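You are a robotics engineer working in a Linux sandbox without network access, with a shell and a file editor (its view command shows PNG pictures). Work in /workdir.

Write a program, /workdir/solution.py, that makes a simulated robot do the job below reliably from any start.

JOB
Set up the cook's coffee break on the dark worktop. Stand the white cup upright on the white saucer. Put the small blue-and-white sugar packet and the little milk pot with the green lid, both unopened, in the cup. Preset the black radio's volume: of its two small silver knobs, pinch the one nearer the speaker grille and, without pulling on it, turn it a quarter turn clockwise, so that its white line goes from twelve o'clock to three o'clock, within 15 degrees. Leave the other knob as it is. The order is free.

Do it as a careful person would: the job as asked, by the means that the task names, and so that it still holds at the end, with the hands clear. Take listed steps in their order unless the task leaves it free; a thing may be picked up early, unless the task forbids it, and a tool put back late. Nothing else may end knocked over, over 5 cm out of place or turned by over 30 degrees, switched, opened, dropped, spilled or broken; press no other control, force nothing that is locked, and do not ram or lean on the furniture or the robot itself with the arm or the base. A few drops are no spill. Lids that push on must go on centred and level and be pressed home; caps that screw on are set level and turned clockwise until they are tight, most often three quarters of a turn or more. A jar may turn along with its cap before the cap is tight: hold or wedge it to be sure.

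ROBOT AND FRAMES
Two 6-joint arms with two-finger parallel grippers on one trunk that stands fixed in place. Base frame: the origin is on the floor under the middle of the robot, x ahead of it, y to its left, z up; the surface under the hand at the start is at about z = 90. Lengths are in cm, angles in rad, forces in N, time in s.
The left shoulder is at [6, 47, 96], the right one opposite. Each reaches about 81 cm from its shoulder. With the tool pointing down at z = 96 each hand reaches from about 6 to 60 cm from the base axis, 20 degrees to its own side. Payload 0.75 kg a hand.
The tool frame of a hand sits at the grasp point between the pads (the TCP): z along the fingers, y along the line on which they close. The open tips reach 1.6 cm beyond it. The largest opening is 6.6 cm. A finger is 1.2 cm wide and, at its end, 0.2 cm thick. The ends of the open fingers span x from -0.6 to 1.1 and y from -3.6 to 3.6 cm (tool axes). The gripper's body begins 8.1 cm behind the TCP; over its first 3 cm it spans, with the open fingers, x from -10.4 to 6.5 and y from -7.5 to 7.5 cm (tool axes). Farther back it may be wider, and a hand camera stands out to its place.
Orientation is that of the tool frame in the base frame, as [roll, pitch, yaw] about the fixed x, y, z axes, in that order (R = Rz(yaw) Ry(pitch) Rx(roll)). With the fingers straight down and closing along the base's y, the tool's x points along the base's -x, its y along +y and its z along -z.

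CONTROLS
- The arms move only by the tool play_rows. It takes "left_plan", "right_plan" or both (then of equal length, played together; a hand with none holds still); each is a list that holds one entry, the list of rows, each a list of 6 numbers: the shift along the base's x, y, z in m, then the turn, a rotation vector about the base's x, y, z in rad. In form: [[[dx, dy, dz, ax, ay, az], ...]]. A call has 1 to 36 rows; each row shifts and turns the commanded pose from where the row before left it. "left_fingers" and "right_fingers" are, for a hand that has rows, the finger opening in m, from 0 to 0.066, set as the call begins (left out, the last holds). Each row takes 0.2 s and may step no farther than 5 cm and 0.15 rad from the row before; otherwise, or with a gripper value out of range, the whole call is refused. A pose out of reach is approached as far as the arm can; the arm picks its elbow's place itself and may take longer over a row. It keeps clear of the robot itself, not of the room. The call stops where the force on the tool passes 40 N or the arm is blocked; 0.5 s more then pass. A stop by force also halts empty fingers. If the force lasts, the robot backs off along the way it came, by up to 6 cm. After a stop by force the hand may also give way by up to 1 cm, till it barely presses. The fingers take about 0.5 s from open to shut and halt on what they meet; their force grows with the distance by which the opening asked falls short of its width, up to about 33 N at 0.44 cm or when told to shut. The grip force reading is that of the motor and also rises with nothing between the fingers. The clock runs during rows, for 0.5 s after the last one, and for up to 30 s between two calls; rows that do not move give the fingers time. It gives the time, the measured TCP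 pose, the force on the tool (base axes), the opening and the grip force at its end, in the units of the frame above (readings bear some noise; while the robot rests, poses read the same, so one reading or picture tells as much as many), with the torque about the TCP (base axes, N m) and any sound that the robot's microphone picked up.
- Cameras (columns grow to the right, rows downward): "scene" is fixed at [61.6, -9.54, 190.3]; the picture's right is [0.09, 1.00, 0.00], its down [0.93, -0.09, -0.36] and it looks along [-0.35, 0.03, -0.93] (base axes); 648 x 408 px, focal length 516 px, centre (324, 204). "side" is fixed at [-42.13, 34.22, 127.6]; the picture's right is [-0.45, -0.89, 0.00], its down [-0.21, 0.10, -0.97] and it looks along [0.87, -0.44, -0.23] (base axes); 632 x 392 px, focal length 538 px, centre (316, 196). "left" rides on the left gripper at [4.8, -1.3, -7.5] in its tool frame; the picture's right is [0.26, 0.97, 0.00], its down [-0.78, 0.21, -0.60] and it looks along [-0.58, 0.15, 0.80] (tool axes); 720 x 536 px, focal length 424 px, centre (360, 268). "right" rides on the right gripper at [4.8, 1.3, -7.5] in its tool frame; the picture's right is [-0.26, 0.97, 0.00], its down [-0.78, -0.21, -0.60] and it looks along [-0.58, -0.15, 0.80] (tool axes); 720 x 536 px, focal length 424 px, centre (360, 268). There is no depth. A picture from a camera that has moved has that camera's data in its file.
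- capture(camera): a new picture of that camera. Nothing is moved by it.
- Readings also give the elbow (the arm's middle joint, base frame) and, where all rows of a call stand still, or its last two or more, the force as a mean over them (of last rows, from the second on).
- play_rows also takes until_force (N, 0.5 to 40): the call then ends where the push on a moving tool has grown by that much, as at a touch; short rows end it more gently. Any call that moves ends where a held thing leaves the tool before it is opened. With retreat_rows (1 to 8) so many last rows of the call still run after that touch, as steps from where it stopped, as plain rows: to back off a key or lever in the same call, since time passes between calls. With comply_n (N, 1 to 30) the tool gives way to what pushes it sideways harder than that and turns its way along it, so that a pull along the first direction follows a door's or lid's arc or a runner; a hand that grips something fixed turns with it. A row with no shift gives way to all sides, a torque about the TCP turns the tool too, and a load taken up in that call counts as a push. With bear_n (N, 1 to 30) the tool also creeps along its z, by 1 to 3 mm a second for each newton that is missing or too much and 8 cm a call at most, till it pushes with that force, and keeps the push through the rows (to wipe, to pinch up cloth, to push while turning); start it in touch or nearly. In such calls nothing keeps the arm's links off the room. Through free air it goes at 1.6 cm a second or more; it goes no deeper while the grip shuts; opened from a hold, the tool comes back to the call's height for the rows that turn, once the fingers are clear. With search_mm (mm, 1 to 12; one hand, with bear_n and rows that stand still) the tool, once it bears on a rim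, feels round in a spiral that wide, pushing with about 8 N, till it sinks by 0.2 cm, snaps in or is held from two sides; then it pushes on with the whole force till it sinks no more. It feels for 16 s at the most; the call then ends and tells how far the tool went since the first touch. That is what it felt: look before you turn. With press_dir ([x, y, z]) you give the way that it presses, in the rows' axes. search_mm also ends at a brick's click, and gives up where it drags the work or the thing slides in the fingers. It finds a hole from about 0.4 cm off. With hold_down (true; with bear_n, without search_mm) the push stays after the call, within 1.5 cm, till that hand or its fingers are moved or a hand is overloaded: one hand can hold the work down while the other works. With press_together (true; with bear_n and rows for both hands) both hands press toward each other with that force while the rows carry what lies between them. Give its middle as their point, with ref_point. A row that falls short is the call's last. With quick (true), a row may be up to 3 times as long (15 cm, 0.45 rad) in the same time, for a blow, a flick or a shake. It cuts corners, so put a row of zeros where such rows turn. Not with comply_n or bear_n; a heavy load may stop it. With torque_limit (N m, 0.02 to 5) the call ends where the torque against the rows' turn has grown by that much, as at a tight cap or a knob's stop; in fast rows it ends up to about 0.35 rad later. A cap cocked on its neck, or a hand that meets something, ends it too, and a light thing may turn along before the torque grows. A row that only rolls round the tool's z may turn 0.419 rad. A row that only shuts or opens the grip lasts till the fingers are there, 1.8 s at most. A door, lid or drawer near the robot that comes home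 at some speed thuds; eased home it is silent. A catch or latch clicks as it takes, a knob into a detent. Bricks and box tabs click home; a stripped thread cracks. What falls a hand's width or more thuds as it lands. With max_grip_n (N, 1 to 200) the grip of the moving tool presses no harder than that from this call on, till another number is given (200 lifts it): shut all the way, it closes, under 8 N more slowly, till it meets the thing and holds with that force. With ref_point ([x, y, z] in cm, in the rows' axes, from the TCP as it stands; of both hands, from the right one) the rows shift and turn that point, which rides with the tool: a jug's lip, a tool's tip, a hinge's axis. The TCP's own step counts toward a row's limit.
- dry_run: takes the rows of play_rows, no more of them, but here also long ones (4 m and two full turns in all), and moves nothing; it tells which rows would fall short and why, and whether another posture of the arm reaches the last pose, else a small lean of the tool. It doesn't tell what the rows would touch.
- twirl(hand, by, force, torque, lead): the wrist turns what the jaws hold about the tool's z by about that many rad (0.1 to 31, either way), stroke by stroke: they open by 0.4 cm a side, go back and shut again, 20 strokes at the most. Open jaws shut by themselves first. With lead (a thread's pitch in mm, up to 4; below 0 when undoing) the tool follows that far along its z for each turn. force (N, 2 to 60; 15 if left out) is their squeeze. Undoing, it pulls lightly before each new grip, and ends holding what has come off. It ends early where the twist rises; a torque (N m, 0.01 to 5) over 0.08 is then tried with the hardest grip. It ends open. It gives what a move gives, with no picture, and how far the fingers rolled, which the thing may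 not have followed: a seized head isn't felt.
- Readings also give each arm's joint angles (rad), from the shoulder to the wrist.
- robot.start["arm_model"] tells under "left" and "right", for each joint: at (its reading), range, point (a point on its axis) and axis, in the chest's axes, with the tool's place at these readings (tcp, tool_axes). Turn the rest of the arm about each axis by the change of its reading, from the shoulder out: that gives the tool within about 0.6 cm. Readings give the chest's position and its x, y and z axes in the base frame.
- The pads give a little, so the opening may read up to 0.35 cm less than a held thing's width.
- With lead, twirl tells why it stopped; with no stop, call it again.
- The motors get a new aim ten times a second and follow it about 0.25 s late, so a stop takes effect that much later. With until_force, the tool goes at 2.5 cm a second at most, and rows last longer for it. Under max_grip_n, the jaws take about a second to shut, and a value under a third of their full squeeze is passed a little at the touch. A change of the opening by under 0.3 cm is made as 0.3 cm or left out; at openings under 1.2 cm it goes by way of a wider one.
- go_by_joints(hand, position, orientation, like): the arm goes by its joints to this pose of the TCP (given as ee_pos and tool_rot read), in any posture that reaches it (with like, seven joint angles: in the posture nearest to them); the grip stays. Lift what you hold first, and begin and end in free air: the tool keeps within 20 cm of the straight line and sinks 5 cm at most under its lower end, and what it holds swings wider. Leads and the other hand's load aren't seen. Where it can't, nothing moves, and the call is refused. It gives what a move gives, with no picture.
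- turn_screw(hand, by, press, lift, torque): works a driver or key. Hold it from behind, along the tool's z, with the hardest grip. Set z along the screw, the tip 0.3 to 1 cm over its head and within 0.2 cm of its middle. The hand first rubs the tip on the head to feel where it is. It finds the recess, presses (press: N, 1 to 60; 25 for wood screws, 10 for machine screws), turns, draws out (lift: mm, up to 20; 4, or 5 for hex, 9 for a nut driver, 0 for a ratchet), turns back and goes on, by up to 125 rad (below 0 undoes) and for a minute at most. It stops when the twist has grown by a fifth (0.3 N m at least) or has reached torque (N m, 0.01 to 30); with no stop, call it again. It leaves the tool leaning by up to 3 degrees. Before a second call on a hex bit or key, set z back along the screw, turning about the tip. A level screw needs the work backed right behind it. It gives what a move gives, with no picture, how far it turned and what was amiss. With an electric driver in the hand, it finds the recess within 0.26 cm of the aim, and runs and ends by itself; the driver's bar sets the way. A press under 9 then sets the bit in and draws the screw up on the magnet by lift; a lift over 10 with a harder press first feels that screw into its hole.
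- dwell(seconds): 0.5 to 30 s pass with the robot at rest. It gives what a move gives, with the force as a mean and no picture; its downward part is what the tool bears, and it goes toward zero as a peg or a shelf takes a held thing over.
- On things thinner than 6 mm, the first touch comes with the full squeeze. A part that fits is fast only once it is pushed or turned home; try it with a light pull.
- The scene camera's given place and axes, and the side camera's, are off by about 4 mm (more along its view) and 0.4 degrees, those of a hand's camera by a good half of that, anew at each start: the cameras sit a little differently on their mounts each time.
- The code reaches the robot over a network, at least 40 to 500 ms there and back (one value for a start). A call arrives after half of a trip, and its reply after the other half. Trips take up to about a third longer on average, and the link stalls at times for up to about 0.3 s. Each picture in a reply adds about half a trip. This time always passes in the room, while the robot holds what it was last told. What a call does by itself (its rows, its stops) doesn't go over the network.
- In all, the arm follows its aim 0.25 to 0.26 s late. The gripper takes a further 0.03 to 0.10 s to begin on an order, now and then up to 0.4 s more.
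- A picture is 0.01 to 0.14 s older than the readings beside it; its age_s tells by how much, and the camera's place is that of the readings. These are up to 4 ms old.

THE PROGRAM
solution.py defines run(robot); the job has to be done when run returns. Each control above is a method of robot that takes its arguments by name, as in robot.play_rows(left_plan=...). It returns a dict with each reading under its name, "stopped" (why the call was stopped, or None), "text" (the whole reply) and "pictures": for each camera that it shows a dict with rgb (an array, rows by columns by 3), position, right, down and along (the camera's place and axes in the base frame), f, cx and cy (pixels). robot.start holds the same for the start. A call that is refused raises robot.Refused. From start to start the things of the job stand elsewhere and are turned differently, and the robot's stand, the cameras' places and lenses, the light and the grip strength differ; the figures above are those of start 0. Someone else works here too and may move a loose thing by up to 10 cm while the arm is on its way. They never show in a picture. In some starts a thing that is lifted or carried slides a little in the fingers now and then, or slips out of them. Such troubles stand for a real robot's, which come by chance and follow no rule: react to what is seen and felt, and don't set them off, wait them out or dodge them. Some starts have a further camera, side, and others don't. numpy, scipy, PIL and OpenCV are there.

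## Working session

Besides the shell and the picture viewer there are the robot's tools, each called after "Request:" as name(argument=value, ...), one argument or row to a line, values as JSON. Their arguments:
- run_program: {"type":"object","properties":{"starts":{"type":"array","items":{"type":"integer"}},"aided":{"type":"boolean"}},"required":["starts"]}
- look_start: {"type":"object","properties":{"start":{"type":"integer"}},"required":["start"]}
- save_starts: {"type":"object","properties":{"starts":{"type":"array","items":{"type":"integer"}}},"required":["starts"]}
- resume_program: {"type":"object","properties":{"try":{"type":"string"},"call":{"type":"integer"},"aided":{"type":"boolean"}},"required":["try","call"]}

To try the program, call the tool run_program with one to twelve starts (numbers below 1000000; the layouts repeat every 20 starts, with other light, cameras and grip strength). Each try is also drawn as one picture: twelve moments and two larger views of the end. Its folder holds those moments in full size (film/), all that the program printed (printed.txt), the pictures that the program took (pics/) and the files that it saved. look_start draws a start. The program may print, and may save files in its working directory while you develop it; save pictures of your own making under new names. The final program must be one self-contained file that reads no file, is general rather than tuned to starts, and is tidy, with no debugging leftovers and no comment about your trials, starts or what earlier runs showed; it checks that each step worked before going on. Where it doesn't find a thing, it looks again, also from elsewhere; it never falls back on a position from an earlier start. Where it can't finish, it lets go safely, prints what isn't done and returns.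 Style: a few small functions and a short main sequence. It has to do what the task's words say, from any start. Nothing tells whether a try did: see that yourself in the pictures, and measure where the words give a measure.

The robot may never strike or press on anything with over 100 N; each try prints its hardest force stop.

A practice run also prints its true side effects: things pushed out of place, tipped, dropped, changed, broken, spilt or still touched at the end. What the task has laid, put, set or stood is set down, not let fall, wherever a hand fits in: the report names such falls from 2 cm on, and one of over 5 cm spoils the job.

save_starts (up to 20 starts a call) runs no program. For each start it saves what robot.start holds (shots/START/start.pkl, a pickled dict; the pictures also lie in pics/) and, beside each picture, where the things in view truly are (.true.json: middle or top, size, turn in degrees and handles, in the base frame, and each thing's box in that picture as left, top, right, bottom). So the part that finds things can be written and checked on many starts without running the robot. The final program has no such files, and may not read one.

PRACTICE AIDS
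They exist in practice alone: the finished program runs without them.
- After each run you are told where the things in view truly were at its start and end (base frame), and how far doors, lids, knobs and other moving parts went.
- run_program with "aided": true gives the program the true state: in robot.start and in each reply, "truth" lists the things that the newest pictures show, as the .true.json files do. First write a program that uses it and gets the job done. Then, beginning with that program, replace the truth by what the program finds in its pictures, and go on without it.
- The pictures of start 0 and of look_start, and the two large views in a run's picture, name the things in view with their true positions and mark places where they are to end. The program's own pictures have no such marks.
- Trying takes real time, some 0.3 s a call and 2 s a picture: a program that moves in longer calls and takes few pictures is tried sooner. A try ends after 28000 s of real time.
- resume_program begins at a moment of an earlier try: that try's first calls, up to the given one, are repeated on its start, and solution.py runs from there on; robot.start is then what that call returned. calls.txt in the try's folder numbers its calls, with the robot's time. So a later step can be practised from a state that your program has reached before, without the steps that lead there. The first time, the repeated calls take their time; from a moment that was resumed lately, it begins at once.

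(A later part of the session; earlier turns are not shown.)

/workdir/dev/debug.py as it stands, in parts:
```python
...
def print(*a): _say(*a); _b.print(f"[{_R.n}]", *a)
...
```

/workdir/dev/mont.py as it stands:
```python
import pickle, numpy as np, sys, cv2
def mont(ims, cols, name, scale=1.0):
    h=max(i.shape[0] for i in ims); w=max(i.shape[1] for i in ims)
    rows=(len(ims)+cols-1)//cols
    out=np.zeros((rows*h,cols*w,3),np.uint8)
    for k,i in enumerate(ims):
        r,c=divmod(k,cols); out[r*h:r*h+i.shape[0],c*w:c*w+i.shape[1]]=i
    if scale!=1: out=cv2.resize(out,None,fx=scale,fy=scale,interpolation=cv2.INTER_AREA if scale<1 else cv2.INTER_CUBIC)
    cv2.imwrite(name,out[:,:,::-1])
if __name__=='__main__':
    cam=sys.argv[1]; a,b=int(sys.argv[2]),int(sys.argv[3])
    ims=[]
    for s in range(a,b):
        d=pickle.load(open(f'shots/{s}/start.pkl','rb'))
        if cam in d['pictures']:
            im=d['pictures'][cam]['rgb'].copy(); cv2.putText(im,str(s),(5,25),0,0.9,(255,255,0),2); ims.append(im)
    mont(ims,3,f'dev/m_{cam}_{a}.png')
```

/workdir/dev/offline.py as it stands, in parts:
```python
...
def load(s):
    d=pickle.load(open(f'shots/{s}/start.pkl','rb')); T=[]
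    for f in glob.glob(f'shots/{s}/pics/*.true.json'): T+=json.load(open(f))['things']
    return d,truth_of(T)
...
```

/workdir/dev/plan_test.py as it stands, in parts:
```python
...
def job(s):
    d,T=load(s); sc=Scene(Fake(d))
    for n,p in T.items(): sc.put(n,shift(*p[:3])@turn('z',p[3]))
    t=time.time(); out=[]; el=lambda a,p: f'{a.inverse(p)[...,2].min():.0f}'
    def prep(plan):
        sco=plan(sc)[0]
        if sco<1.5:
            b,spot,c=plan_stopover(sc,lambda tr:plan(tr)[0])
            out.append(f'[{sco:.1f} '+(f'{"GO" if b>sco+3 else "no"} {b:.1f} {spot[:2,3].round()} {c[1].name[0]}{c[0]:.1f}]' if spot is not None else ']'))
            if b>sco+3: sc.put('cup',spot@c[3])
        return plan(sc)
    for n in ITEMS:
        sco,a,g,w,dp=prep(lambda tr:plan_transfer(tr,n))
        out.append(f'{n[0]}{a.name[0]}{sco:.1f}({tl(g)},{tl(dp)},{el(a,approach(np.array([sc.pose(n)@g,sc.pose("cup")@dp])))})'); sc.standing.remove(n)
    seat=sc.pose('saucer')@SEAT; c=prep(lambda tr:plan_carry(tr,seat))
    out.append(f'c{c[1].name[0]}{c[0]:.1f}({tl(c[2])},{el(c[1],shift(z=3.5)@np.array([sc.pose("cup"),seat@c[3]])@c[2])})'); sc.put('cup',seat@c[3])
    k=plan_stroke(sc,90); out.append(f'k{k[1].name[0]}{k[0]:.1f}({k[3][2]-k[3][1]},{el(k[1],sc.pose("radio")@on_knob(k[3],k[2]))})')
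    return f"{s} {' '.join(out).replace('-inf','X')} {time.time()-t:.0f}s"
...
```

```bash
cd /workdir; sed -i 's/for n in ITEMS:/for n in ("sugar","milk"):/' dev/plan_test.py; time python dev/plan_test.py 0 20
```

```text
0 sl4.7(0,8,-31) ml4.3(14,0,-39) cl2.1(36,-58) kl3.1(48,-37) 1s
1 sl3.3(21,0,-46) ml3.8(7,0,-55) cr3.6(27,-46) kr2.7(48,-49) 2s
2 sr4.1(21,0,-34) mr4.5(14,0,-36) cr4.3(10,-31) kr3.0(48,-9) 3s
3 sl4.4(0,8,-27) ml4.7(0,0,-34) cl3.6(16,-52) kl3.1(48,-37) 1s
4 sl4.6(0,8,-37) ml3.1(28,0,-23) cl3.5(27,-49) kl3.1(48,-34) 1s
5 [X GO 5.6 [33. 18.] l3.8] sl3.7(35,8,-43) ml4.8(7,0,-46) [X GO 6.4 [33.  0.] l4.3] cr4.2(10,-35) kr3.1(48,-35) 74s
6 sl3.6(14,8,-34) ml4.5(7,0,-43) cl3.6(27,-43) kl3.1(48,-34) 1s
7 sr3.5(0,24,-40) ml1.7(42,8,-41) cr3.9(16,-47) kr1.9(32,-39) 2s
8 sr3.5(7,16,-44) mr4.4(0,16,-46) cr4.2(10,-42) kr3.0(48,-21) 2s
9 [X GO 5.3 [38. -3.] r3.2] sr3.7(21,8,-52) mr4.4(0,16,-38) cr4.3(10,-42) kr3.1(48,-32) 10s
10 sl4.7(0,8,-21) ml4.2(7,0,-21) cl3.7(16,-54) kl3.1(48,-37) 2s
11 sr3.2(28,16,-50) mr2.0(21,16,-52) cr4.2(10,-43) kr3.1(48,-35) 2s
12 sr2.8(0,24,-57) mr2.3(7,24,-61) cr3.6(27,-47) kr1.9(32,-39) 1s
13 sl4.7(0,8,-21) ml5.0(0,0,-40) cl2.4(36,-56) kl3.1(48,-37) 1s
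14 sl4.6(0,0,-43) ml2.1(14,0,-48) cr2.1(36,-56) kr2.5(32,-51) 1s
15 sr3.4(0,24,-48) mr3.3(7,24,-51) cr3.6(27,-43) kr2.7(32,-35) 1s
16 sr3.9(0,16,-52) mr4.1(0,24,-37) cr4.1(10,-45) kr3.0(48,-21) 2s
17 sr4.1(0,16,-46) mr3.7(14,16,-49) cr4.2(10,-42) kr3.1(48,-35) 2s
18 sr4.4(0,8,-48) mr4.5(0,8,-50) cr4.3(10,-40) kr2.9(48,-14) 2s
19 sl2.2(28,16,-48) [X GO 5.8 [32. 12.] l4.2] ml3.7(42,0,-42) cr3.3(36,-43) kr3.1(48,-35) 41s
real	1m18.484s
user	2m33.329s
sys	0m1.333s
```

Request:
run_program(
  starts=[28,23,25,39,21,20,22,24],
  aided=true,
)

```text
start 28: the program ran to its end; ended at 377 s after 162 calls; force stops 0; side effects: none; picture: runs/015_start28/film.png
truly, at the start (base frame, cm): coffee cup middle [37.9, -1.5, 93.3], turned 171.0 degrees; saucer by the waffle iron middle [39.0, -35.5, 90.9], turned 56.0 degrees; sugar cube pack middle [46.0, -12.1, 90.6], turned 179.0 degrees; milk portion middle [40.6, -14.6, 90.8], turned 109.0 degrees; radio volume knob middle [54.1, -15.2, 95.6], turned to 0.0 degrees (shut 0.0, open 270.0); radio tuning knob middle [54.1, -19.9, 95.6], turned to 0.0 degrees (shut 0.0, open 270.0); radio middle [59.2, -10.0, 99.6], turned -90.0 degrees; radio cord middle [61.3, -27.4, 91.3]; kettle switch middle [57.9, -51.0, 93.8], turned to 0.0 degrees (shut 0.0, open 14.0)
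truly, at the end (base frame, cm): coffee cup middle [37.3, -35.7, 94.1], turned 179.0 degrees; saucer by the waffle iron middle [39.0, -35.5, 90.9], turned 56.0 degrees; sugar cube pack middle [39.1, -35.3, 92.0], turned 59.0 degrees; milk portion middle [39.4, -35.6, 93.4], turned 120.0 degrees; radio volume knob middle [54.1, -15.2, 95.6], turned to 90.6 degrees (shut 0.0, open 270.0); kettle switch middle [57.9, -51.0, 93.8], turned to 0.0 degrees (shut 0.0, open 14.0); far cupboard right drawer middle [46.0, -49.1, 76.4], slid to 0.0 (shut 0.0, open 39.0); radio tuning knob middle [54.1, -19.9, 95.6], turned to 0.0 degrees (shut 0.0, open 270.0); kettle lid middle [68.9, -52.4, 111.5], turned to -0.0 degrees (shut 0.0, open 82.0); kettle middle [67.2, -54.6, 101.4], turned -125.0 degrees
truly, parts that move: radio volume knob turns from 0 (shut) to 270 (open) degrees: 0 at the start, 0 to 90.6 on the way, 90.6 at the end; radio tuning knob turns from 0 (shut) to 270 (open) degrees: 0 at the start, 0 to 0 on the way, 0 at the end; kettle switch turns from 0 (shut) to 14 (open) degrees: 0 at the start, 0 to 0 on the way, 0 at the end; far cupboard right drawer slides from 0 (shut) to 390 (open) mm: 0 at the start, 0 to 0 on the way, 0 at the end; kettle lid turns from 0 (shut) to 82 (open) degrees: -0 at the start, -0 to -0 on the way, -0 at the end; far cupboard left drawer slides from 0 (shut) to 390 (open) mm: 0 at the start, 0 to 0 on the way, 0 at the end
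[22] Looking again, since the sugar is not where it was
[162] The coffee break is set up.

start 23: the program ran to its end; ended at 372 s after 156 calls; force stops 0; side effects: none; picture: runs/015_start23/film.png
truly, at the start (base frame, cm): coffee cup middle [44.1, 24.1, 93.3], turned 147.0 degrees; saucer by the waffle iron middle [34.6, -6.3, 90.9], turned -170.0 degrees; sugar cube pack middle [30.8, 11.8, 90.6], turned -132.0 degrees; milk portion middle [40.8, 13.9, 90.8], turned 86.0 degrees; radio volume knob middle [54.1, 9.8, 95.6], turned to 0.0 degrees (shut 0.0, open 270.0); radio middle [59.2, 15.0, 99.6], turned -90.0 degrees; radio tuning knob middle [54.1, 5.1, 95.6], turned to 0.0 degrees (shut 0.0, open 270.0); kettle switch middle [57.9, -26.0, 93.8], turned to 0.0 degrees (shut 0.0, open 14.0); far cupboard left drawer middle [46.0, 34.5, 76.4], slid to 0.0 (shut 0.0, open 39.0); kettle lid middle [68.9, -27.3, 111.5], turned to -0.0 degrees (shut 0.0, open 82.0)
truly, at the end (base frame, cm): coffee cup middle [35.2, -4.8, 94.1], turned 80.0 degrees; saucer by the waffle iron middle [34.6, -6.3, 90.9], turned -170.0 degrees; sugar cube pack middle [35.3, -6.6, 92.0], turned 146.0 degrees; milk portion middle [35.8, -6.4, 93.4], turned -41.0 degrees; radio volume knob middle [54.2, 9.7, 95.6], turned to 90.1 degrees (shut 0.0, open 270.0); kettle switch middle [57.9, -26.0, 93.8], turned to 0.0 degrees (shut 0.0, open 14.0); far cupboard left drawer middle [46.0, 34.5, 76.4], slid to 0.0 (shut 0.0, open 39.0)
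truly, parts that move: radio volume knob turns from 0 (shut) to 270 (open) degrees: 0 at the start, 0 to 91.2 on the way, 90.1 at the end; radio tuning knob turns from 0 (shut) to 270 (open) degrees: 0 at the start, 0 to 0 on the way, 0 at the end; kettle switch turns from 0 (shut) to 14 (open) degrees: 0 at the start, 0 to 0 on the way, 0 at the end; far cupboard left drawer slides from 0 (shut) to 390 (open) mm: 0 at the start, 0 to 0 on the way, 0 at the end; kettle lid turns from 0 (shut) to 82 (open) degrees: -0 at the start, -0 to -0 on the way, -0 at the end; far cupboard right drawer slides from 0 (shut) to 390 (open) mm: 0 at the start, 0 to 0 on the way, 0 at the end
[76] Looking again, since the cup does not show on the middle of the saucer
[156] The coffee break is set up.

start 25: the program ran to its end; ended at 561 s after 192 calls; force stops 0; side effects: none; picture: runs/015_start25/film.png
truly, at the start (base frame, cm): coffee cup middle [45.4, 3.5, 93.3], turned -158.0 degrees; saucer by the waffle iron middle [43.2, -26.6, 90.9], turned -147.0 degrees; sugar cube pack middle [44.0, -6.6, 90.6], turned -66.0 degrees; milk portion middle [32.6, -0.3, 90.8], turned -81.0 degrees; radio volume knob middle [54.1, -10.2, 95.6], turned to 0.0 degrees (shut 0.0, open 270.0); radio tuning knob middle [54.1, -14.9, 95.6], turned to 0.0 degrees (shut 0.0, open 270.0); radio middle [59.2, -5.0, 99.6], turned -90.0 degrees; radio cord middle [61.3, -22.4, 91.3]
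truly, at the end (base frame, cm): coffee cup middle [42.2, -26.4, 94.1], turned 166.0 degrees; saucer by the waffle iron middle [43.2, -26.6, 90.9], turned -147.0 degrees; sugar cube pack middle [42.7, -26.1, 93.1], turned -34.0 degrees; milk portion middle [44.4, -27.2, 92.8], turned -139.0 degrees; radio volume knob middle [54.1, -10.2, 95.6], turned to 89.8 degrees (shut 0.0, open 270.0); kettle switch middle [57.9, -46.0, 93.8], turned to 0.0 degrees (shut 0.0, open 14.0); far cupboard right drawer middle [46.0, -44.1, 76.4], slid to 0.0 (shut 0.0, open 39.0); kettle lid middle [68.9, -47.4, 111.5], turned to -0.0 degrees (shut 0.0, open 82.0); kettle middle [67.2, -49.6, 101.4], turned -125.0 degrees
truly, parts that move: radio volume knob turns from 0 (shut) to 270 (open) degrees: 0 at the start, 0 to 89.8 on the way, 89.8 at the end; radio tuning knob turns from 0 (shut) to 270 (open) degrees: 0 at the start, 0 to 0 on the way, 0 at the end; kettle switch turns from 0 (shut) to 14 (open) degrees: 0 at the start, 0 to 0 on the way, 0 at the end; far cupboard right drawer slides from 0 (shut) to 390 (open) mm: 0 at the start, 0 to 0 on the way, 0 at the end; kettle lid turns from 0 (shut) to 82 (open) degrees: -0 at the start, -0 to -0 on the way, -0 at the end; far cupboard left drawer slides from 0 (shut) to 390 (open) mm: 0 at the start, 0 to 0 on the way, 0 at the end
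[20] Looking again, since the cup is not where it was
[94] Looking again, since the milk does not show in the cup
[192] The coffee break is set up.

start 39: the program ran to its end; ended at 416 s after 161 calls; force stops 0; side effects: none; picture: runs/015_start39/film.png
truly, at the start (base frame, cm): coffee cup middle [44.8, 5.2, 93.3], turned 7.0 degrees; saucer by the waffle iron middle [32.5, -27.8, 90.9], turned 47.0 degrees; sugar cube pack middle [36.0, -9.4, 90.6], turned -102.0 degrees; milk portion middle [47.8, -6.5, 90.8], turned 98.0 degrees; radio volume knob middle [54.1, -10.2, 95.6], turned to 0.0 degrees (shut 0.0, open 270.0); radio tuning knob middle [54.1, -14.9, 95.6], turned to 0.0 degrees (shut 0.0, open 270.0); radio middle [59.2, -5.0, 99.6], turned -90.0 degrees; radio cord middle [61.3, -22.4, 91.3]
truly, at the end (base frame, cm): coffee cup middle [34.6, -27.9, 94.1], turned -7.0 degrees; saucer by the waffle iron middle [32.5, -27.8, 90.9], turned 47.0 degrees; sugar cube pack middle [32.8, -28.0, 92.0], turned -47.0 degrees; milk portion middle [33.1, -28.0, 93.4], turned 131.0 degrees; radio volume knob middle [54.1, -10.2, 95.6], turned to 89.9 degrees (shut 0.0, open 270.0); kettle switch middle [57.9, -46.0, 93.8], turned to 0.0 degrees (shut 0.0, open 14.0); far cupboard right drawer middle [46.0, -44.1, 76.4], slid to 0.0 (shut 0.0, open 39.0); kettle lid middle [68.9, -47.3, 111.5], turned to -0.0 degrees (shut 0.0, open 82.0); kettle middle [67.2, -49.6, 101.4], turned -125.0 degrees
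truly, parts that move: radio volume knob turns from 0 (shut) to 270 (open) degrees: 0 at the start, 0 to 89.9 on the way, 89.9 at the end; radio tuning knob turns from 0 (shut) to 270 (open) degrees: 0 at the start, 0 to 0 on the way, 0 at the end; kettle switch turns from 0 (shut) to 14 (open) degrees: 0 at the start, 0 to 0 on the way, 0 at the end; far cupboard right drawer slides from 0 (shut) to 390 (open) mm: 0 at the start, 0 to 0 on the way, 0 at the end; kettle lid turns from 0 (shut) to 82 (open) degrees: -0 at the start, -0 to -0 on the way, -0 at the end; far cupboard left drawer slides from 0 (shut) to 390 (open) mm: 0 at the start, 0 to 0 on the way, 0 at the end
[161] The coffee break is set up.

start 21: the program ran to its end; ended at 364 s after 155 calls; force stops 0; side effects: none; picture: runs/015_start21/film.png
truly, at the start (base frame, cm): coffee cup middle [32.8, 8.2, 93.3], turned -26.0 degrees; saucer by the waffle iron middle [42.2, -19.5, 90.9], turned 173.0 degrees; sugar cube pack middle [39.1, -4.7, 90.6], turned -137.0 degrees; milk portion middle [46.3, 7.5, 90.8], turned 24.0 degrees; radio volume knob middle [54.1, -5.2, 95.6], turned to 0.0 degrees (shut 0.0, open 270.0); radio tuning knob middle [54.1, -9.9, 95.6], turned to 0.0 degrees (shut 0.0, open 270.0); radio middle [59.2, 0.0, 99.6], turned -90.0 degrees; radio cord middle [61.3, -17.4, 91.3]; far cupboard left drawer middle [46.0, 19.5, 76.4], slid to 0.0 (shut 0.0, open 39.0)
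truly, at the end (base frame, cm): coffee cup middle [43.1, -19.8, 94.1], turned -40.0 degrees; saucer by the waffle iron middle [42.2, -19.5, 90.9], turned 173.0 degrees; sugar cube pack middle [41.7, -18.5, 92.0], turned -166.0 degrees; milk portion middle [41.7, -19.2, 93.4], turned 158.0 degrees; radio volume knob middle [54.1, -5.2, 95.6], turned to 90.4 degrees (shut 0.0, open 270.0); kettle switch middle [57.9, -41.0, 93.8], turned to 0.0 degrees (shut 0.0, open 14.0); far cupboard right drawer middle [46.0, -39.1, 76.4], slid to 0.0 (shut 0.0, open 39.0); kettle lid middle [68.9, -42.4, 111.5], turned to -0.0 degrees (shut 0.0, open 82.0)
truly, parts that move: radio volume knob turns from 0 (shut) to 270 (open) degrees: 0 at the start, 0 to 90.4 on the way, 90.4 at the end; radio tuning knob turns from 0 (shut) to 270 (open) degrees: 0 at the start, 0 to 0 on the way, 0 at the end; far cupboard left drawer slides from 0 (shut) to 390 (open) mm: 0 at the start, 0 to 0 on the way, 0 at the end; far cupboard right drawer slides from 0 (shut) to 390 (open) mm: 0 at the start, 0 to 0 on the way, 0 at the end; kettle lid turns from 0 (shut) to 82 (open) degrees: -0 at the start, -0 to -0 on the way, -0 at the end; kettle switch turns from 0 (shut) to 14 (open) degrees: 0 at the start, 0 to 0 on the way, 0 at the end
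[42] Looking again, since the milk is not where it was
[155] The coffee break is set up.

start 20: the program ran to its end; ended at 550 s after 213 calls; force stops 1, the hardest at 40 N; side effects: none; picture: runs/015_start20/film.png
truly, at the start (base frame, cm): coffee cup middle [44.5, 24.3, 93.3], turned -11.0 degrees; saucer by the waffle iron middle [43.2, -10.3, 90.9], turned 46.0 degrees; sugar cube pack middle [30.6, 20.2, 90.6], turned -15.0 degrees; milk portion middle [47.5, 13.2, 90.8], turned 127.0 degrees; radio volume knob middle [54.1, 9.8, 95.6], turned to 0.0 degrees (shut 0.0, open 270.0); radio middle [59.2, 15.0, 99.6], turned -90.0 degrees; radio tuning knob middle [54.1, 5.1, 95.6], turned to 0.0 degrees (shut 0.0, open 270.0); kettle switch middle [57.9, -26.0, 93.8], turned to 0.0 degrees (shut 0.0, open 14.0); kettle lid middle [68.9, -27.3, 111.5], turned to -0.0 degrees (shut 0.0, open 82.0); far cupboard left drawer middle [46.0, 34.5, 76.4], slid to 0.0 (shut 0.0, open 39.0)
truly, at the end (base frame, cm): coffee cup middle [44.7, -9.8, 94.1], turned 5.0 degrees; saucer by the waffle iron middle [43.2, -10.3, 90.9], turned 46.0 degrees; sugar cube pack middle [42.9, -9.6, 92.0], turned -48.0 degrees; milk portion middle [42.5, -10.1, 93.4], turned -103.0 degrees; radio volume knob middle [54.0, 9.8, 95.6], turned to 90.2 degrees (shut 0.0, open 270.0); kettle switch middle [57.9, -26.0, 93.8], turned to 0.0 degrees (shut 0.0, open 14.0); far cupboard left drawer middle [46.0, 34.5, 76.4], slid to 0.0 (shut 0.0, open 39.0)
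truly, parts that move: radio volume knob turns from 0 (shut) to 270 (open) degrees: 0 at the start, 0 to 91.3 on the way, 90.2 at the end; radio tuning knob turns from 0 (shut) to 270 (open) degrees: 0 at the start, 0 to 0 on the way, 0 at the end; kettle switch turns from 0 (shut) to 14 (open) degrees: 0 at the start, 0 to 0 on the way, 0 at the end; kettle lid turns from 0 (shut) to 82 (open) degrees: -0 at the start, -0 to -0 on the way, -0 at the end; far cupboard left drawer slides from 0 (shut) to 390 (open) mm: 0 at the start, 0 to 0 on the way, 0 at the end; far cupboard right drawer slides from 0 (shut) to 390 (open) mm: 0 at the start, 0 to 0 on the way, 0 at the end
[25] Looking again, since the sugar is not where it was
[88] STOPPED stopped in row 6 (left hand): the force on the tool passed its limit at 40 N (the readings are from after the stop); the commanded pose is now the measured one in ['play', 'follow', 'glide', 'settle', 'take']
[88] Looking again, since the left arm did not finish a move (stopped in row 6 (left hand): the force on the tool passed its limit at 40 N (the readings are from after the stop); the commanded pose is now the measured one)
[135] Looking again, since the cup does not show on the middle of the saucer
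[213] The coffee break is set up.

start 22: the program ran to its end; ended at 403 s after 167 calls; force stops 0; side effects: none; picture: runs/015_start22/film.png
truly, at the start (base frame, cm): coffee cup middle [31.2, -5.6, 93.3], turned 61.0 degrees; saucer by the waffle iron middle [35.9, -39.3, 90.9], turned 9.0 degrees; sugar cube pack middle [33.8, -16.7, 90.6], turned -126.0 degrees; milk portion middle [45.0, -10.2, 90.8], turned 156.0 degrees; radio volume knob middle [54.1, -20.2, 95.6], turned to 0.0 degrees (shut 0.0, open 270.0); radio tuning knob middle [54.1, -24.9, 95.6], turned to 0.0 degrees (shut 0.0, open 270.0); radio middle [59.2, -15.0, 99.6], turned -90.0 degrees; radio cord middle [61.3, -32.4, 91.3]
truly, at the end (base frame, cm): coffee cup middle [36.8, -37.7, 94.1], turned 62.0 degrees; saucer by the waffle iron middle [35.9, -39.3, 90.9], turned 9.0 degrees; sugar cube pack middle [35.8, -39.1, 92.0], turned 151.0 degrees; milk portion middle [35.8, -39.7, 93.4], turned 162.0 degrees; radio volume knob middle [54.1, -20.2, 95.6], turned to 90.5 degrees (shut 0.0, open 270.0); kettle switch middle [57.9, -56.0, 93.8], turned to 0.0 degrees (shut 0.0, open 14.0); radio tuning knob middle [54.1, -24.9, 95.6], turned to 0.0 degrees (shut 0.0, open 270.0); far cupboard right drawer middle [46.0, -54.1, 76.4], slid to 0.0 (shut 0.0, open 39.0); radio cord middle [61.3, -32.4, 91.3]
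truly, parts that move: radio volume knob turns from 0 (shut) to 270 (open) degrees: 0 at the start, 0 to 90.5 on the way, 90.5 at the end; radio tuning knob turns from 0 (shut) to 270 (open) degrees: 0 at the start, 0 to 0 on the way, 0 at the end; kettle switch turns from 0 (shut) to 14 (open) degrees: 0 at the start, 0 to 0 on the way, 0 at the end; far cupboard right drawer slides from 0 (shut) to 390 (open) mm: 0 at the start, 0 to 0 on the way, 0 at the end; far cupboard left drawer slides from 0 (shut) to 390 (open) mm: 0 at the start, 0 to 0 on the way, 0 at the end; kettle lid turns from 0 (shut) to 82 (open) degrees: -0 at the start, -0 to -0 on the way, -0 at the end
[24] Looking again, since the sugar is not where it was
[88] STOPPED stopped in row 11 (right hand): the held thing left the tool; the commanded pose is now the measured one in ['play', 'follow', 'carry', 'move_cup', 'stand_on_saucer']
[89] Looking again, since what the hand held has slipped out
[167] The coffee break is set up.

start 24: the program ran to its end; ended at 313 s after 120 calls; force stops 0; side effects: none; picture: runs/015_start24/film.png
truly, at the start (base frame, cm): coffee cup middle [43.6, 29.5, 93.3], turned 53.0 degrees; saucer by the waffle iron middle [40.4, -5.9, 90.9], turned -72.0 degrees; sugar cube pack middle [44.8, 17.1, 90.6], turned 83.0 degrees; milk portion middle [55.8, 19.5, 90.8], turned 102.0 degrees; radio volume knob middle [59.1, 14.8, 95.6], turned to 0.0 degrees (shut 0.0, open 270.0); radio middle [64.2, 20.0, 99.6], turned -90.0 degrees; radio tuning knob middle [59.1, 10.1, 95.6], turned to 0.0 degrees (shut 0.0, open 270.0)
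truly, at the end (base frame, cm): coffee cup middle [41.9, -5.5, 94.1], turned 18.0 degrees; saucer by the waffle iron middle [40.4, -5.9, 90.9], turned -72.0 degrees; sugar cube pack middle [40.2, -5.8, 92.0], turned -67.0 degrees; milk portion middle [40.5, -6.8, 93.4], turned -137.0 degrees; radio volume knob middle [59.3, 14.6, 95.6], turned to 90.1 degrees (shut 0.0, open 270.0)
truly, parts that move: radio volume knob turns from 0 (shut) to 270 (open) degrees: 0 at the start, 0 to 90.1 on the way, 90.1 at the end; radio tuning knob turns from 0 (shut) to 270 (open) degrees: 0 at the start, 0 to 0 on the way, 0 at the end; far cupboard left drawer slides from 0 (shut) to 390 (open) mm: 0 at the start, 0 to 0 on the way, 0 at the end; kettle switch turns from 0 (shut) to 14 (open) degrees: 0 at the start, 0 to 0 on the way, 0 at the end; far cupboard right drawer slides from 0 (shut) to 390 (open) mm: 0 at the start, 0 to 0 on the way, 0 at the end; kettle lid turns from 0 (shut) to 82 (open) degrees: -0 at the start, -0 to -0 on the way, -0 at the end
[120] The coffee break is set up.
```

```bash
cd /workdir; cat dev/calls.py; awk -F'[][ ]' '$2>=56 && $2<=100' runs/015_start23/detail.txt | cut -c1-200
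```

```text
import pickle,sys,glob,numpy as np
np.set_printoptions(precision=1,suppress=True,linewidth=200)
run=sorted(glob.glob(f'runs/{sys.argv[1]}*'))[0]; start,log=pickle.load(open(run+'/log.pkl','rb')); a,b=int(sys.argv[2]),int(sys.argv[3]); want=sys.argv[4:] 
for i,(n,kw,r,st) in enumerate(log,1):
    if not a<=i<=b: continue
    t=' '.join(f"{x['name'][:6]}{x['centre']}{x['yaw']:.0f}/{x['tilt']}" for x in r.get('truth',[]) if any(w in x['name'] for w in want))
    if n=='capture': print(i,'cap',kw['camera'],t); continue
    h='left' if 'left_plan' in kw else 'right'
    print(i,h[0],'/'.join(s for s in st[1:4] if s!='follow')[:26],len(kw[h+'_plan'][0]),np.array(r[h+'_ee_pos']),'F',np.array(r[h+'_contact_force']),'q',np.degrees(r[h+'_joint angles'])[[1,3,5]].round(),'w',r[h+'_grip_width'],'STOP' if r['stopped'] else '')
[56 123s] look watch: left cup[ 45.8  23.2 509. ] rad[55.1 14.7 -0.5]
[57 125s] grip take: left 2.4 -> 2.33
[58 127s] glide take: left off [-0.01 -0.06  0.08] at [41.6 21.5 99.5]
[59 127s] look watch: left cup[ 45.8  23.2 509.1]
[60 130s] glide settle: left off [-0.02  0.02 -0.06] at [42.5 21.2 96.1]
[61 131s] grip take: left 0.0 -> 0.36
[61 131s] take move_cup: ('left', 'cup', 16)
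[62 135s] glide carry: left off [-0.04  0.11 -0.38] at [ 42.5  21.2 100.1]
[65 144s] look watch: left 
[66 144s] look watch: scene rad[55.1 14.7 -0.5]
[67 146s] glide lower: left off [ 0.03 -0.02 -0.33] at [31.2 -4.6 99.1]
[68 148s] glide lower: left off [-0.02 -0.03  0.15] at [31.2 -4.6 98.6]
[69 149s] glide lower: left off [ 0.05 -0.14  0.54] at [31.2 -4.6 98.1]
[70 151s] grip release: left 1.7 -> 1.72
[71 154s] glide release: left off [ 0.03  0.03 -0.04] at [ 31.   -2.8 105.4]
[72 155s] grip release: left 6.6 -> 6.6
[73 155s] look move_cup: left sau[34.7 -6.3 -7.3] cup[34.3 -7.2 89.2]
[76 169s] look look_at: right sau[34.6 -6.4 -7.9] cup[ 34.3  -7.3 444.9] rad[55.2 14.8 -0.4]
[76 169s] Looking again, since the cup does not show on the middle of the saucer
[78 176s] look survey: scene sau[34.5 -6.4 -8. ] rad[55.1 14.9 -0.5]
[80 191s] look look_at: left sau[34.5 -6.4 -8. ]
[82 196s] look look_at: left sau[34.5 -6.4 -8.2] cup[ 34.1  -7.4 800.8]
[84 202s] look look_at: left sau[34.5 -6.4 -8.2] cup[ 34.1  -7.4 801.3]
[87 218s] look look_at: right sau[34.6 -6.4 -8.1] cup[ 34.2  -7.4 801.4] rad[55.1 14.8 -0.5]
[89 222s] look look_at: right sau[34.6 -6.4 -8. ] cup[ 34.2  -7.4 801.3] rad[55.1 14.9 -0.5]
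[91 228s] look look_at: right sau[34.6 -6.4 -8. ] cup[  34.2   -7.4 1157.2] rad[55.2 14.9 -0.4]
[93 235s] look watch: right sau[34.6 -6.4 -8. ] rad[55.2 14.8 -0.4]
[94 235s] look watch: scene sau[34.6 -6.4 -8. ] rad[55.2 14.8 -0.4]
[95 237s] grip take: right 2.4 -> 2.41
[96 239s] glide take: right off [0.04 0.16 0.2 ] at [ 36.8 -11.  100.3]
[97 239s] look watch: right sau[34.6 -6.4 -8.1]
[98 239s] look watch: scene sau[34.6 -6.4 -8.1] rad[55.2 14.8 -0.4]
[99 242s] glide settle: right off [ 0.16 -0.05 -0.1 ] at [ 36.5 -10.5  96.8]
[100 243s] grip take: right 0.0 -> 0.62
[100 243s] take move_cup: ('right', 'cup', 10)
```

```bash
cd /workdir; awk -F'[][ ]' '$2>=76 && $2<=140' runs/015_start20/detail.txt | cut -c1-200
```

```text
[76 187s] glide drop_in_cup: left off [ 0.13 -0.03  0.03] at [42.8 24.3 95.9]
[77 188s] grip release: left 4.0 -> 3.94
[78 192s] glide release: left off [-0.06  0.1  -0.25] at [ 43.   24.3 102.9]
[79 193s] grip release: left 6.6 -> 6.59
[80 193s] look transfer: left cup[  42.8   24.3 1788.3] rad[54.6 14.5 -0.8]
[80 193s] shows_in_cup put_in_cup: ('milk', np.True_)
[82 201s] look watch: left cup[  42.9   24.2 1788.1]
[83 202s] grip take: left 2.4 -> 2.38
[84 205s] glide take: left off [ 0.07 -0.08  0.08] at [38.5 26.6 98.6]
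[85 205s] look watch: left cup[  42.9   24.2 1787.7]
[86 208s] glide settle: left off [0.2  0.2  1.53] at [39.1 24.6 95.8]
[87 210s] glide settle: left off [0.24 0.1  1.5 ] at [39.1 24.6 95.8]
[88 212s] STOPPED stopped in row 6 (left hand): the force on the tool passed its limit at 40 N (the readings are from after the stop); the commanded pose is now the measured one in ['play', 'follow', 
[88 212s] TEXT ['stops so far: 1, the hardest at 40 N', 'stopped in row 6 (left hand): the force on the tool passed its limit at 40 N (the readings are from after the stop); the commanded pose is now 
[88 212s] Looking again, since the left arm did not finish a move (stopped in row 6 (left hand): the force on the tool passed its limit at 40 N (the readings are from after the stop); the commanded po
[89 214s] TEXT ['stops so far: 1, the hardest at 40 N']
[89 214s] grip release: left 3.4 -> 3.38
[90 217s] TEXT ['stops so far: 1, the hardest at 40 N']
[90 217s] glide release: left off [-0.29  0.13 -0.34] at [ 38.   28.6 102.8]
[91 218s] TEXT ['stops so far: 1, the hardest at 40 N']
[91 218s] grip release: left 6.6 -> 6.56
[92 224s] TEXT ['stops so far: 1, the hardest at 40 N']
[93 224s] look survey: scene sau[ 42.6 -10.7   0.6] cup[  43.7   23.2 1787.7] rad[54.6 14.4 -0.9]
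[94 237s] TEXT ['stops so far: 1, the hardest at 40 N']
[95 237s] look look_at: left sau[ 42.6 -10.8   0.4] cup[  43.7   23.2 1788.1] rad[54.6 14.5 -0.8]
[96 242s] TEXT ['stops so far: 1, the hardest at 40 N']
[97 242s] look look_at: left sau[ 42.6 -10.8   0.5] rad[54.6 14.5 -0.8]
[98 248s] TEXT ['stops so far: 1, the hardest at 40 N']
[99 248s] look look_at: left sau[ 42.6 -10.8   0.3] cup[  43.7   23.2 1788.7]
[100 256s] TEXT ['stops so far: 1, the hardest at 40 N']
[101 262s] TEXT ['stops so far: 1, the hardest at 40 N']
[102 262s] look look_at: right sau[ 42.6 -10.8   0.3] cup[  43.7   23.2 1788.9] rad[54.6 14.5 -0.8]
[103 267s] TEXT ['stops so far: 1, the hardest at 40 N']
[104 267s] look look_at: right sau[ 42.6 -10.8   0.5] cup[  43.7   23.2 1789. ] rad[54.6 14.5 -0.8]
[105 272s] TEXT ['stops so far: 1, the hardest at 40 N']
[106 272s] look look_at: right sau[ 42.6 -10.8   0.4] cup[  43.7   23.2 1788.8] rad[54.6 14.4 -0.8]
[107 280s] TEXT ['stops so far: 1, the hardest at 40 N']
[108 286s] TEXT ['stops so far: 1, the hardest at 40 N']
[109 286s] look watch: left cup[  43.6   23.2 1788.6]
[110 287s] TEXT ['stops so far: 1, the hardest at 40 N']
[110 287s] grip take: left 2.4 -> 2.3
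[111 290s] TEXT ['stops so far: 1, the hardest at 40 N']
[111 290s] glide take: left off [0.14 0.04 0.07] at [39.2 25.5 98.6]
[112 290s] look watch: left cup[  43.6   23.2 1787.9]
[113 293s] TEXT ['stops so far: 1, the hardest at 40 N']
[113 293s] glide settle: left off [0.18 0.13 0.98] at [39.9 23.5 95.8]
[114 295s] TEXT ['stops so far: 1, the hardest at 40 N']
[114 295s] glide settle: left off [0.25 0.03 0.94] at [39.9 23.5 95.8]
[115 297s] TEXT ['stops so far: 1, the hardest at 40 N']
[115 297s] glide settle: left off [ 0.23 -0.    0.93] at [39.9 23.5 95.8]
[116 298s] TEXT ['stops so far: 1, the hardest at 40 N']
[116 298s] grip take: left 0.0 -> 0.7
[116 298s] take move_cup: ('left', 'cup', 36)
[117 302s] TEXT ['stops so far: 1, the hardest at 40 N']
[117 302s] glide carry: left off [-0.81  0.05 -2.28] at [ 40.2  23.5 100.9]
[118 309s] TEXT ['stops so far: 1, the hardest at 40 N']
[119 311s] TEXT ['stops so far: 1, the hardest at 40 N']
[120 311s] look watch: left 
[121 311s] look watch: scene sau[ 42.6 -10.8   0.3] rad[54.6 14.4 -0.8]
[122 314s] TEXT ['stops so far: 1, the hardest at 40 N']
[122 314s] glide lower: left off [ 0.02 -0.05 -1.19] at [ 39.1 -10.5  99.9]
[123 315s] TEXT ['stops so far: 1, the hardest at 40 N']
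[123 315s] glide lower: left off [-0.01 -0.12 -0.58] at [ 39.1 -10.5  99.4]
[124 317s] TEXT ['stops so far: 1, the hardest at 40 N']
[124 317s] glide lower: left off [ 0.09 -0.08 -0.24] at [ 39.1 -10.5  98.9]
[125 319s] TEXT ['stops so far: 1, the hardest at 40 N']
[125 319s] glide lower: left off [ 0.1  -0.17  0.14] at [ 39.1 -10.5  98.4]
[126 321s] TEXT ['stops so far: 1, the hardest at 40 N']
[126 321s] glide lower: left off [ 0.03 -0.16 -0.08] at [ 39.1 -10.5  97.9]
[127 322s] TEXT ['stops so far: 1, the hardest at 40 N']
[127 322s] glide lower: left off [ 0.04 -0.17  0.21] at [ 39.1 -10.5  97.4]
[128 324s] TEXT ['stops so far: 1, the hardest at 40 N']
[128 324s] glide lower: left off [ 0.18 -0.23  0.65] at [ 39.1 -10.5  96.9]
[129 326s] TEXT ['stops so far: 1, the hardest at 40 N']
[129 326s] grip release: left 2.1 -> 2.11
[130 329s] TEXT ['stops so far: 1, the hardest at 40 N']
[130 329s] glide release: left off [ 0.03 -0.06  0.19] at [ 37.8  -6.5 102.8]
[131 330s] TEXT ['stops so far: 1, the hardest at 40 N']
[131 330s] grip release: left 6.6 -> 6.56
[132 330s] look move_cup: left sau[ 42.6 -10.8   0.3]
[133 337s] TEXT ['stops so far: 1, the hardest at 40 N']
[134 343s] TEXT ['stops so far: 1, the hardest at 40 N']
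[135 343s] look look_at: right sau[ 42.6 -10.8   0.3] cup[ 43.  -11.7 -11.5]
[135 343s] Looking again, since the cup does not show on the middle of the saucer
[136 350s] TEXT ['stops so far: 1, the hardest at 40 N']
[137 350s] look survey: scene sau[ 42.5 -10.7   0.3] rad[54.5 14.4 -0.9]
[138 363s] TEXT ['stops so far: 1, the hardest at 40 N']
[139 363s] look look_at: left sau[ 42.5 -10.7   0.7] rad[54.5 14.4 -0.9]
[140 368s] TEXT ['stops so far: 1, the hardest at 40 N']
```

```bash
cd /workdir; python dev/calls.py 015_start20 78 92 cup milk sugar; python dev/calls.py 015_start20 108 135 cup milk sugar; cat dev/pics.py; python dev/pics.py 015_start20 80 112 0.5
```

```text
import sys,pickle,glob; sys.path.insert(0,'dev')
from mont import *
run=sorted(glob.glob(f'runs/{sys.argv[1]}*'))[0]; start,log=pickle.load(open(run+'/log.pkl','rb'))
a,b=int(sys.argv[2]),int(sys.argv[3]); scale=float(sys.argv[4]) if len(sys.argv)>4 else .5
ims=[]
for i,(n,kw,r,st) in enumerate(log,1):
    if n=='capture' and a<=i<=b:
        im=r['pictures'][kw['camera']]['rgb'].copy(); cv2.putText(im,f'{i} '+'/'.join(s for s in st[:4] if s not in('capture','look','_look2','run')),(5,25),0,0.8,(255,255,0),2); ims.append(im)
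mont(ims,min(len(ims),int(2.01/scale)),'dev/a.png',scale)Traceback (most recent call last):
  File "/workdir/dev/calls.py", line 6, in <module>
    t=' '.join(f"{x['name'][:6]}{x['centre']}{x['yaw']:.0f}/{x['tilt']}" for x in r.get('truth',[]) if any(w in x['name'] for w in want))
  File "/workdir/dev/calls.py", line 6, in <genexpr>
    t=' '.join(f"{x['name'][:6]}{x['centre']}{x['yaw']:.0f}/{x['tilt']}" for x in r.get('truth',[]) if any(w in x['name'] for w in want))
                                              ~^^^^^^^
KeyError: 'yaw'
Traceback (most recent call last):
  File "/workdir/dev/calls.py", line 6, in <module>
    t=' '.join(f"{x['name'][:6]}{x['centre']}{x['yaw']:.0f}/{x['tilt']}" for x in r.get('truth',[]) if any(w in x['name'] for w in want))
  File "/workdir/dev/calls.py", line 6, in <genexpr>
    t=' '.join(f"{x['name'][:6]}{x['centre']}{x['yaw']:.0f}/{x['tilt']}" for x in r.get('truth',[]) if any(w in x['name'] for w in want))
                                              ~^^^^^^^
KeyError: 'yaw'
```

```bash
cd /workdir; python - <<'E'
import pickle
start,log=pickle.load(open('runs/015_start20/log.pkl','rb'))
for i in (84,92,111):
    print([x for x in log[i][2].get('truth',[]) if any(w in x['name'] for w in('cup','milk','sugar'))])
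E
```

```text
[{'name': 'coffee cup', 'centre': [44.5, 24.4, 93.3], 'size': [11.1, 8.0, 6.7], 'yaw': -11.0, 'tilt': 0, 'foot_top_z': [90.0, 96.7]}, {'name': 'sugar cube pack', 'centre': [42.9, 25.0, 91.2], 'size': [3.4, 2.2, 1.2], 'yaw': -64.0, 'tilt': 0, 'foot_top_z': [90.6, 91.8]}, {'name': 'milk portion', 'centre': [43.1, 24.6, 92.6], 'size': [3.6, 3.6, 1.6], 'yaw': -117.0, 'tilt': 0, 'foot_top_z': [91.8, 93.4]}, {'name': 'far cupboard left drawer', 'centre': [46.0, 34.5, 76.4], 'handles': [[24.3, 34.5, 78.6]], 'moves': 'slides', 'axis': [-1.0, 0.0, 0.0], 'now': 0.0, 'shut_open': [0.0, 39.0]}]
[{'name': 'coffee cup', 'centre': [45.4, 23.3, 93.3], 'size': [11.1, 8.0, 6.7], 'yaw': -10.0, 'tilt': 0, 'foot_top_z': [90.0, 96.7]}, {'name': 'sugar cube pack', 'centre': [43.8, 24.0, 91.2], 'size': [3.4, 2.2, 1.2], 'yaw': -63.0, 'tilt': 0, 'foot_top_z': [90.6, 91.8]}, {'name': 'milk portion', 'centre': [44.0, 23.6, 92.6], 'size': [3.6, 3.6, 1.6], 'yaw': -117.0, 'tilt': 0, 'foot_top_z': [91.8, 93.4]}, {'name': 'far cupboard left drawer', 'centre': [46.0, 34.5, 76.4], 'handles': [[24.3, 34.5, 78.6]], 'moves': 'slides', 'axis': [-1.0, 0.0, 0.0], 'now': 0.0, 'shut_open': [0.0, 39.0]}]
[{'name': 'coffee cup', 'centre': [45.4, 23.3, 93.3], 'size': [11.1, 8.0, 6.7], 'yaw': -10.0, 'tilt': 0, 'foot_top_z': [90.0, 96.7]}, {'name': 'sugar cube pack', 'centre': [43.8, 24.0, 91.2], 'size': [3.4, 2.2, 1.2], 'yaw': -63.0, 'tilt': 0, 'foot_top_z': [90.6, 91.8]}, {'name': 'milk portion', 'centre': [44.0, 23.6, 92.6], 'size': [3.6, 3.6, 1.6], 'yaw': -117.0, 'tilt': 0, 'foot_top_z': [91.8, 93.4]}, {'name': 'far cupboard left drawer', 'centre': [46.0, 34.5, 76.4], 'handles': [[24.3, 34.5, 78.6]], 'moves': 'slides', 'axis': [-1.0, 0.0, 0.0], 'now': 0.0, 'shut_open': [0.0, 39.0]}]
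```

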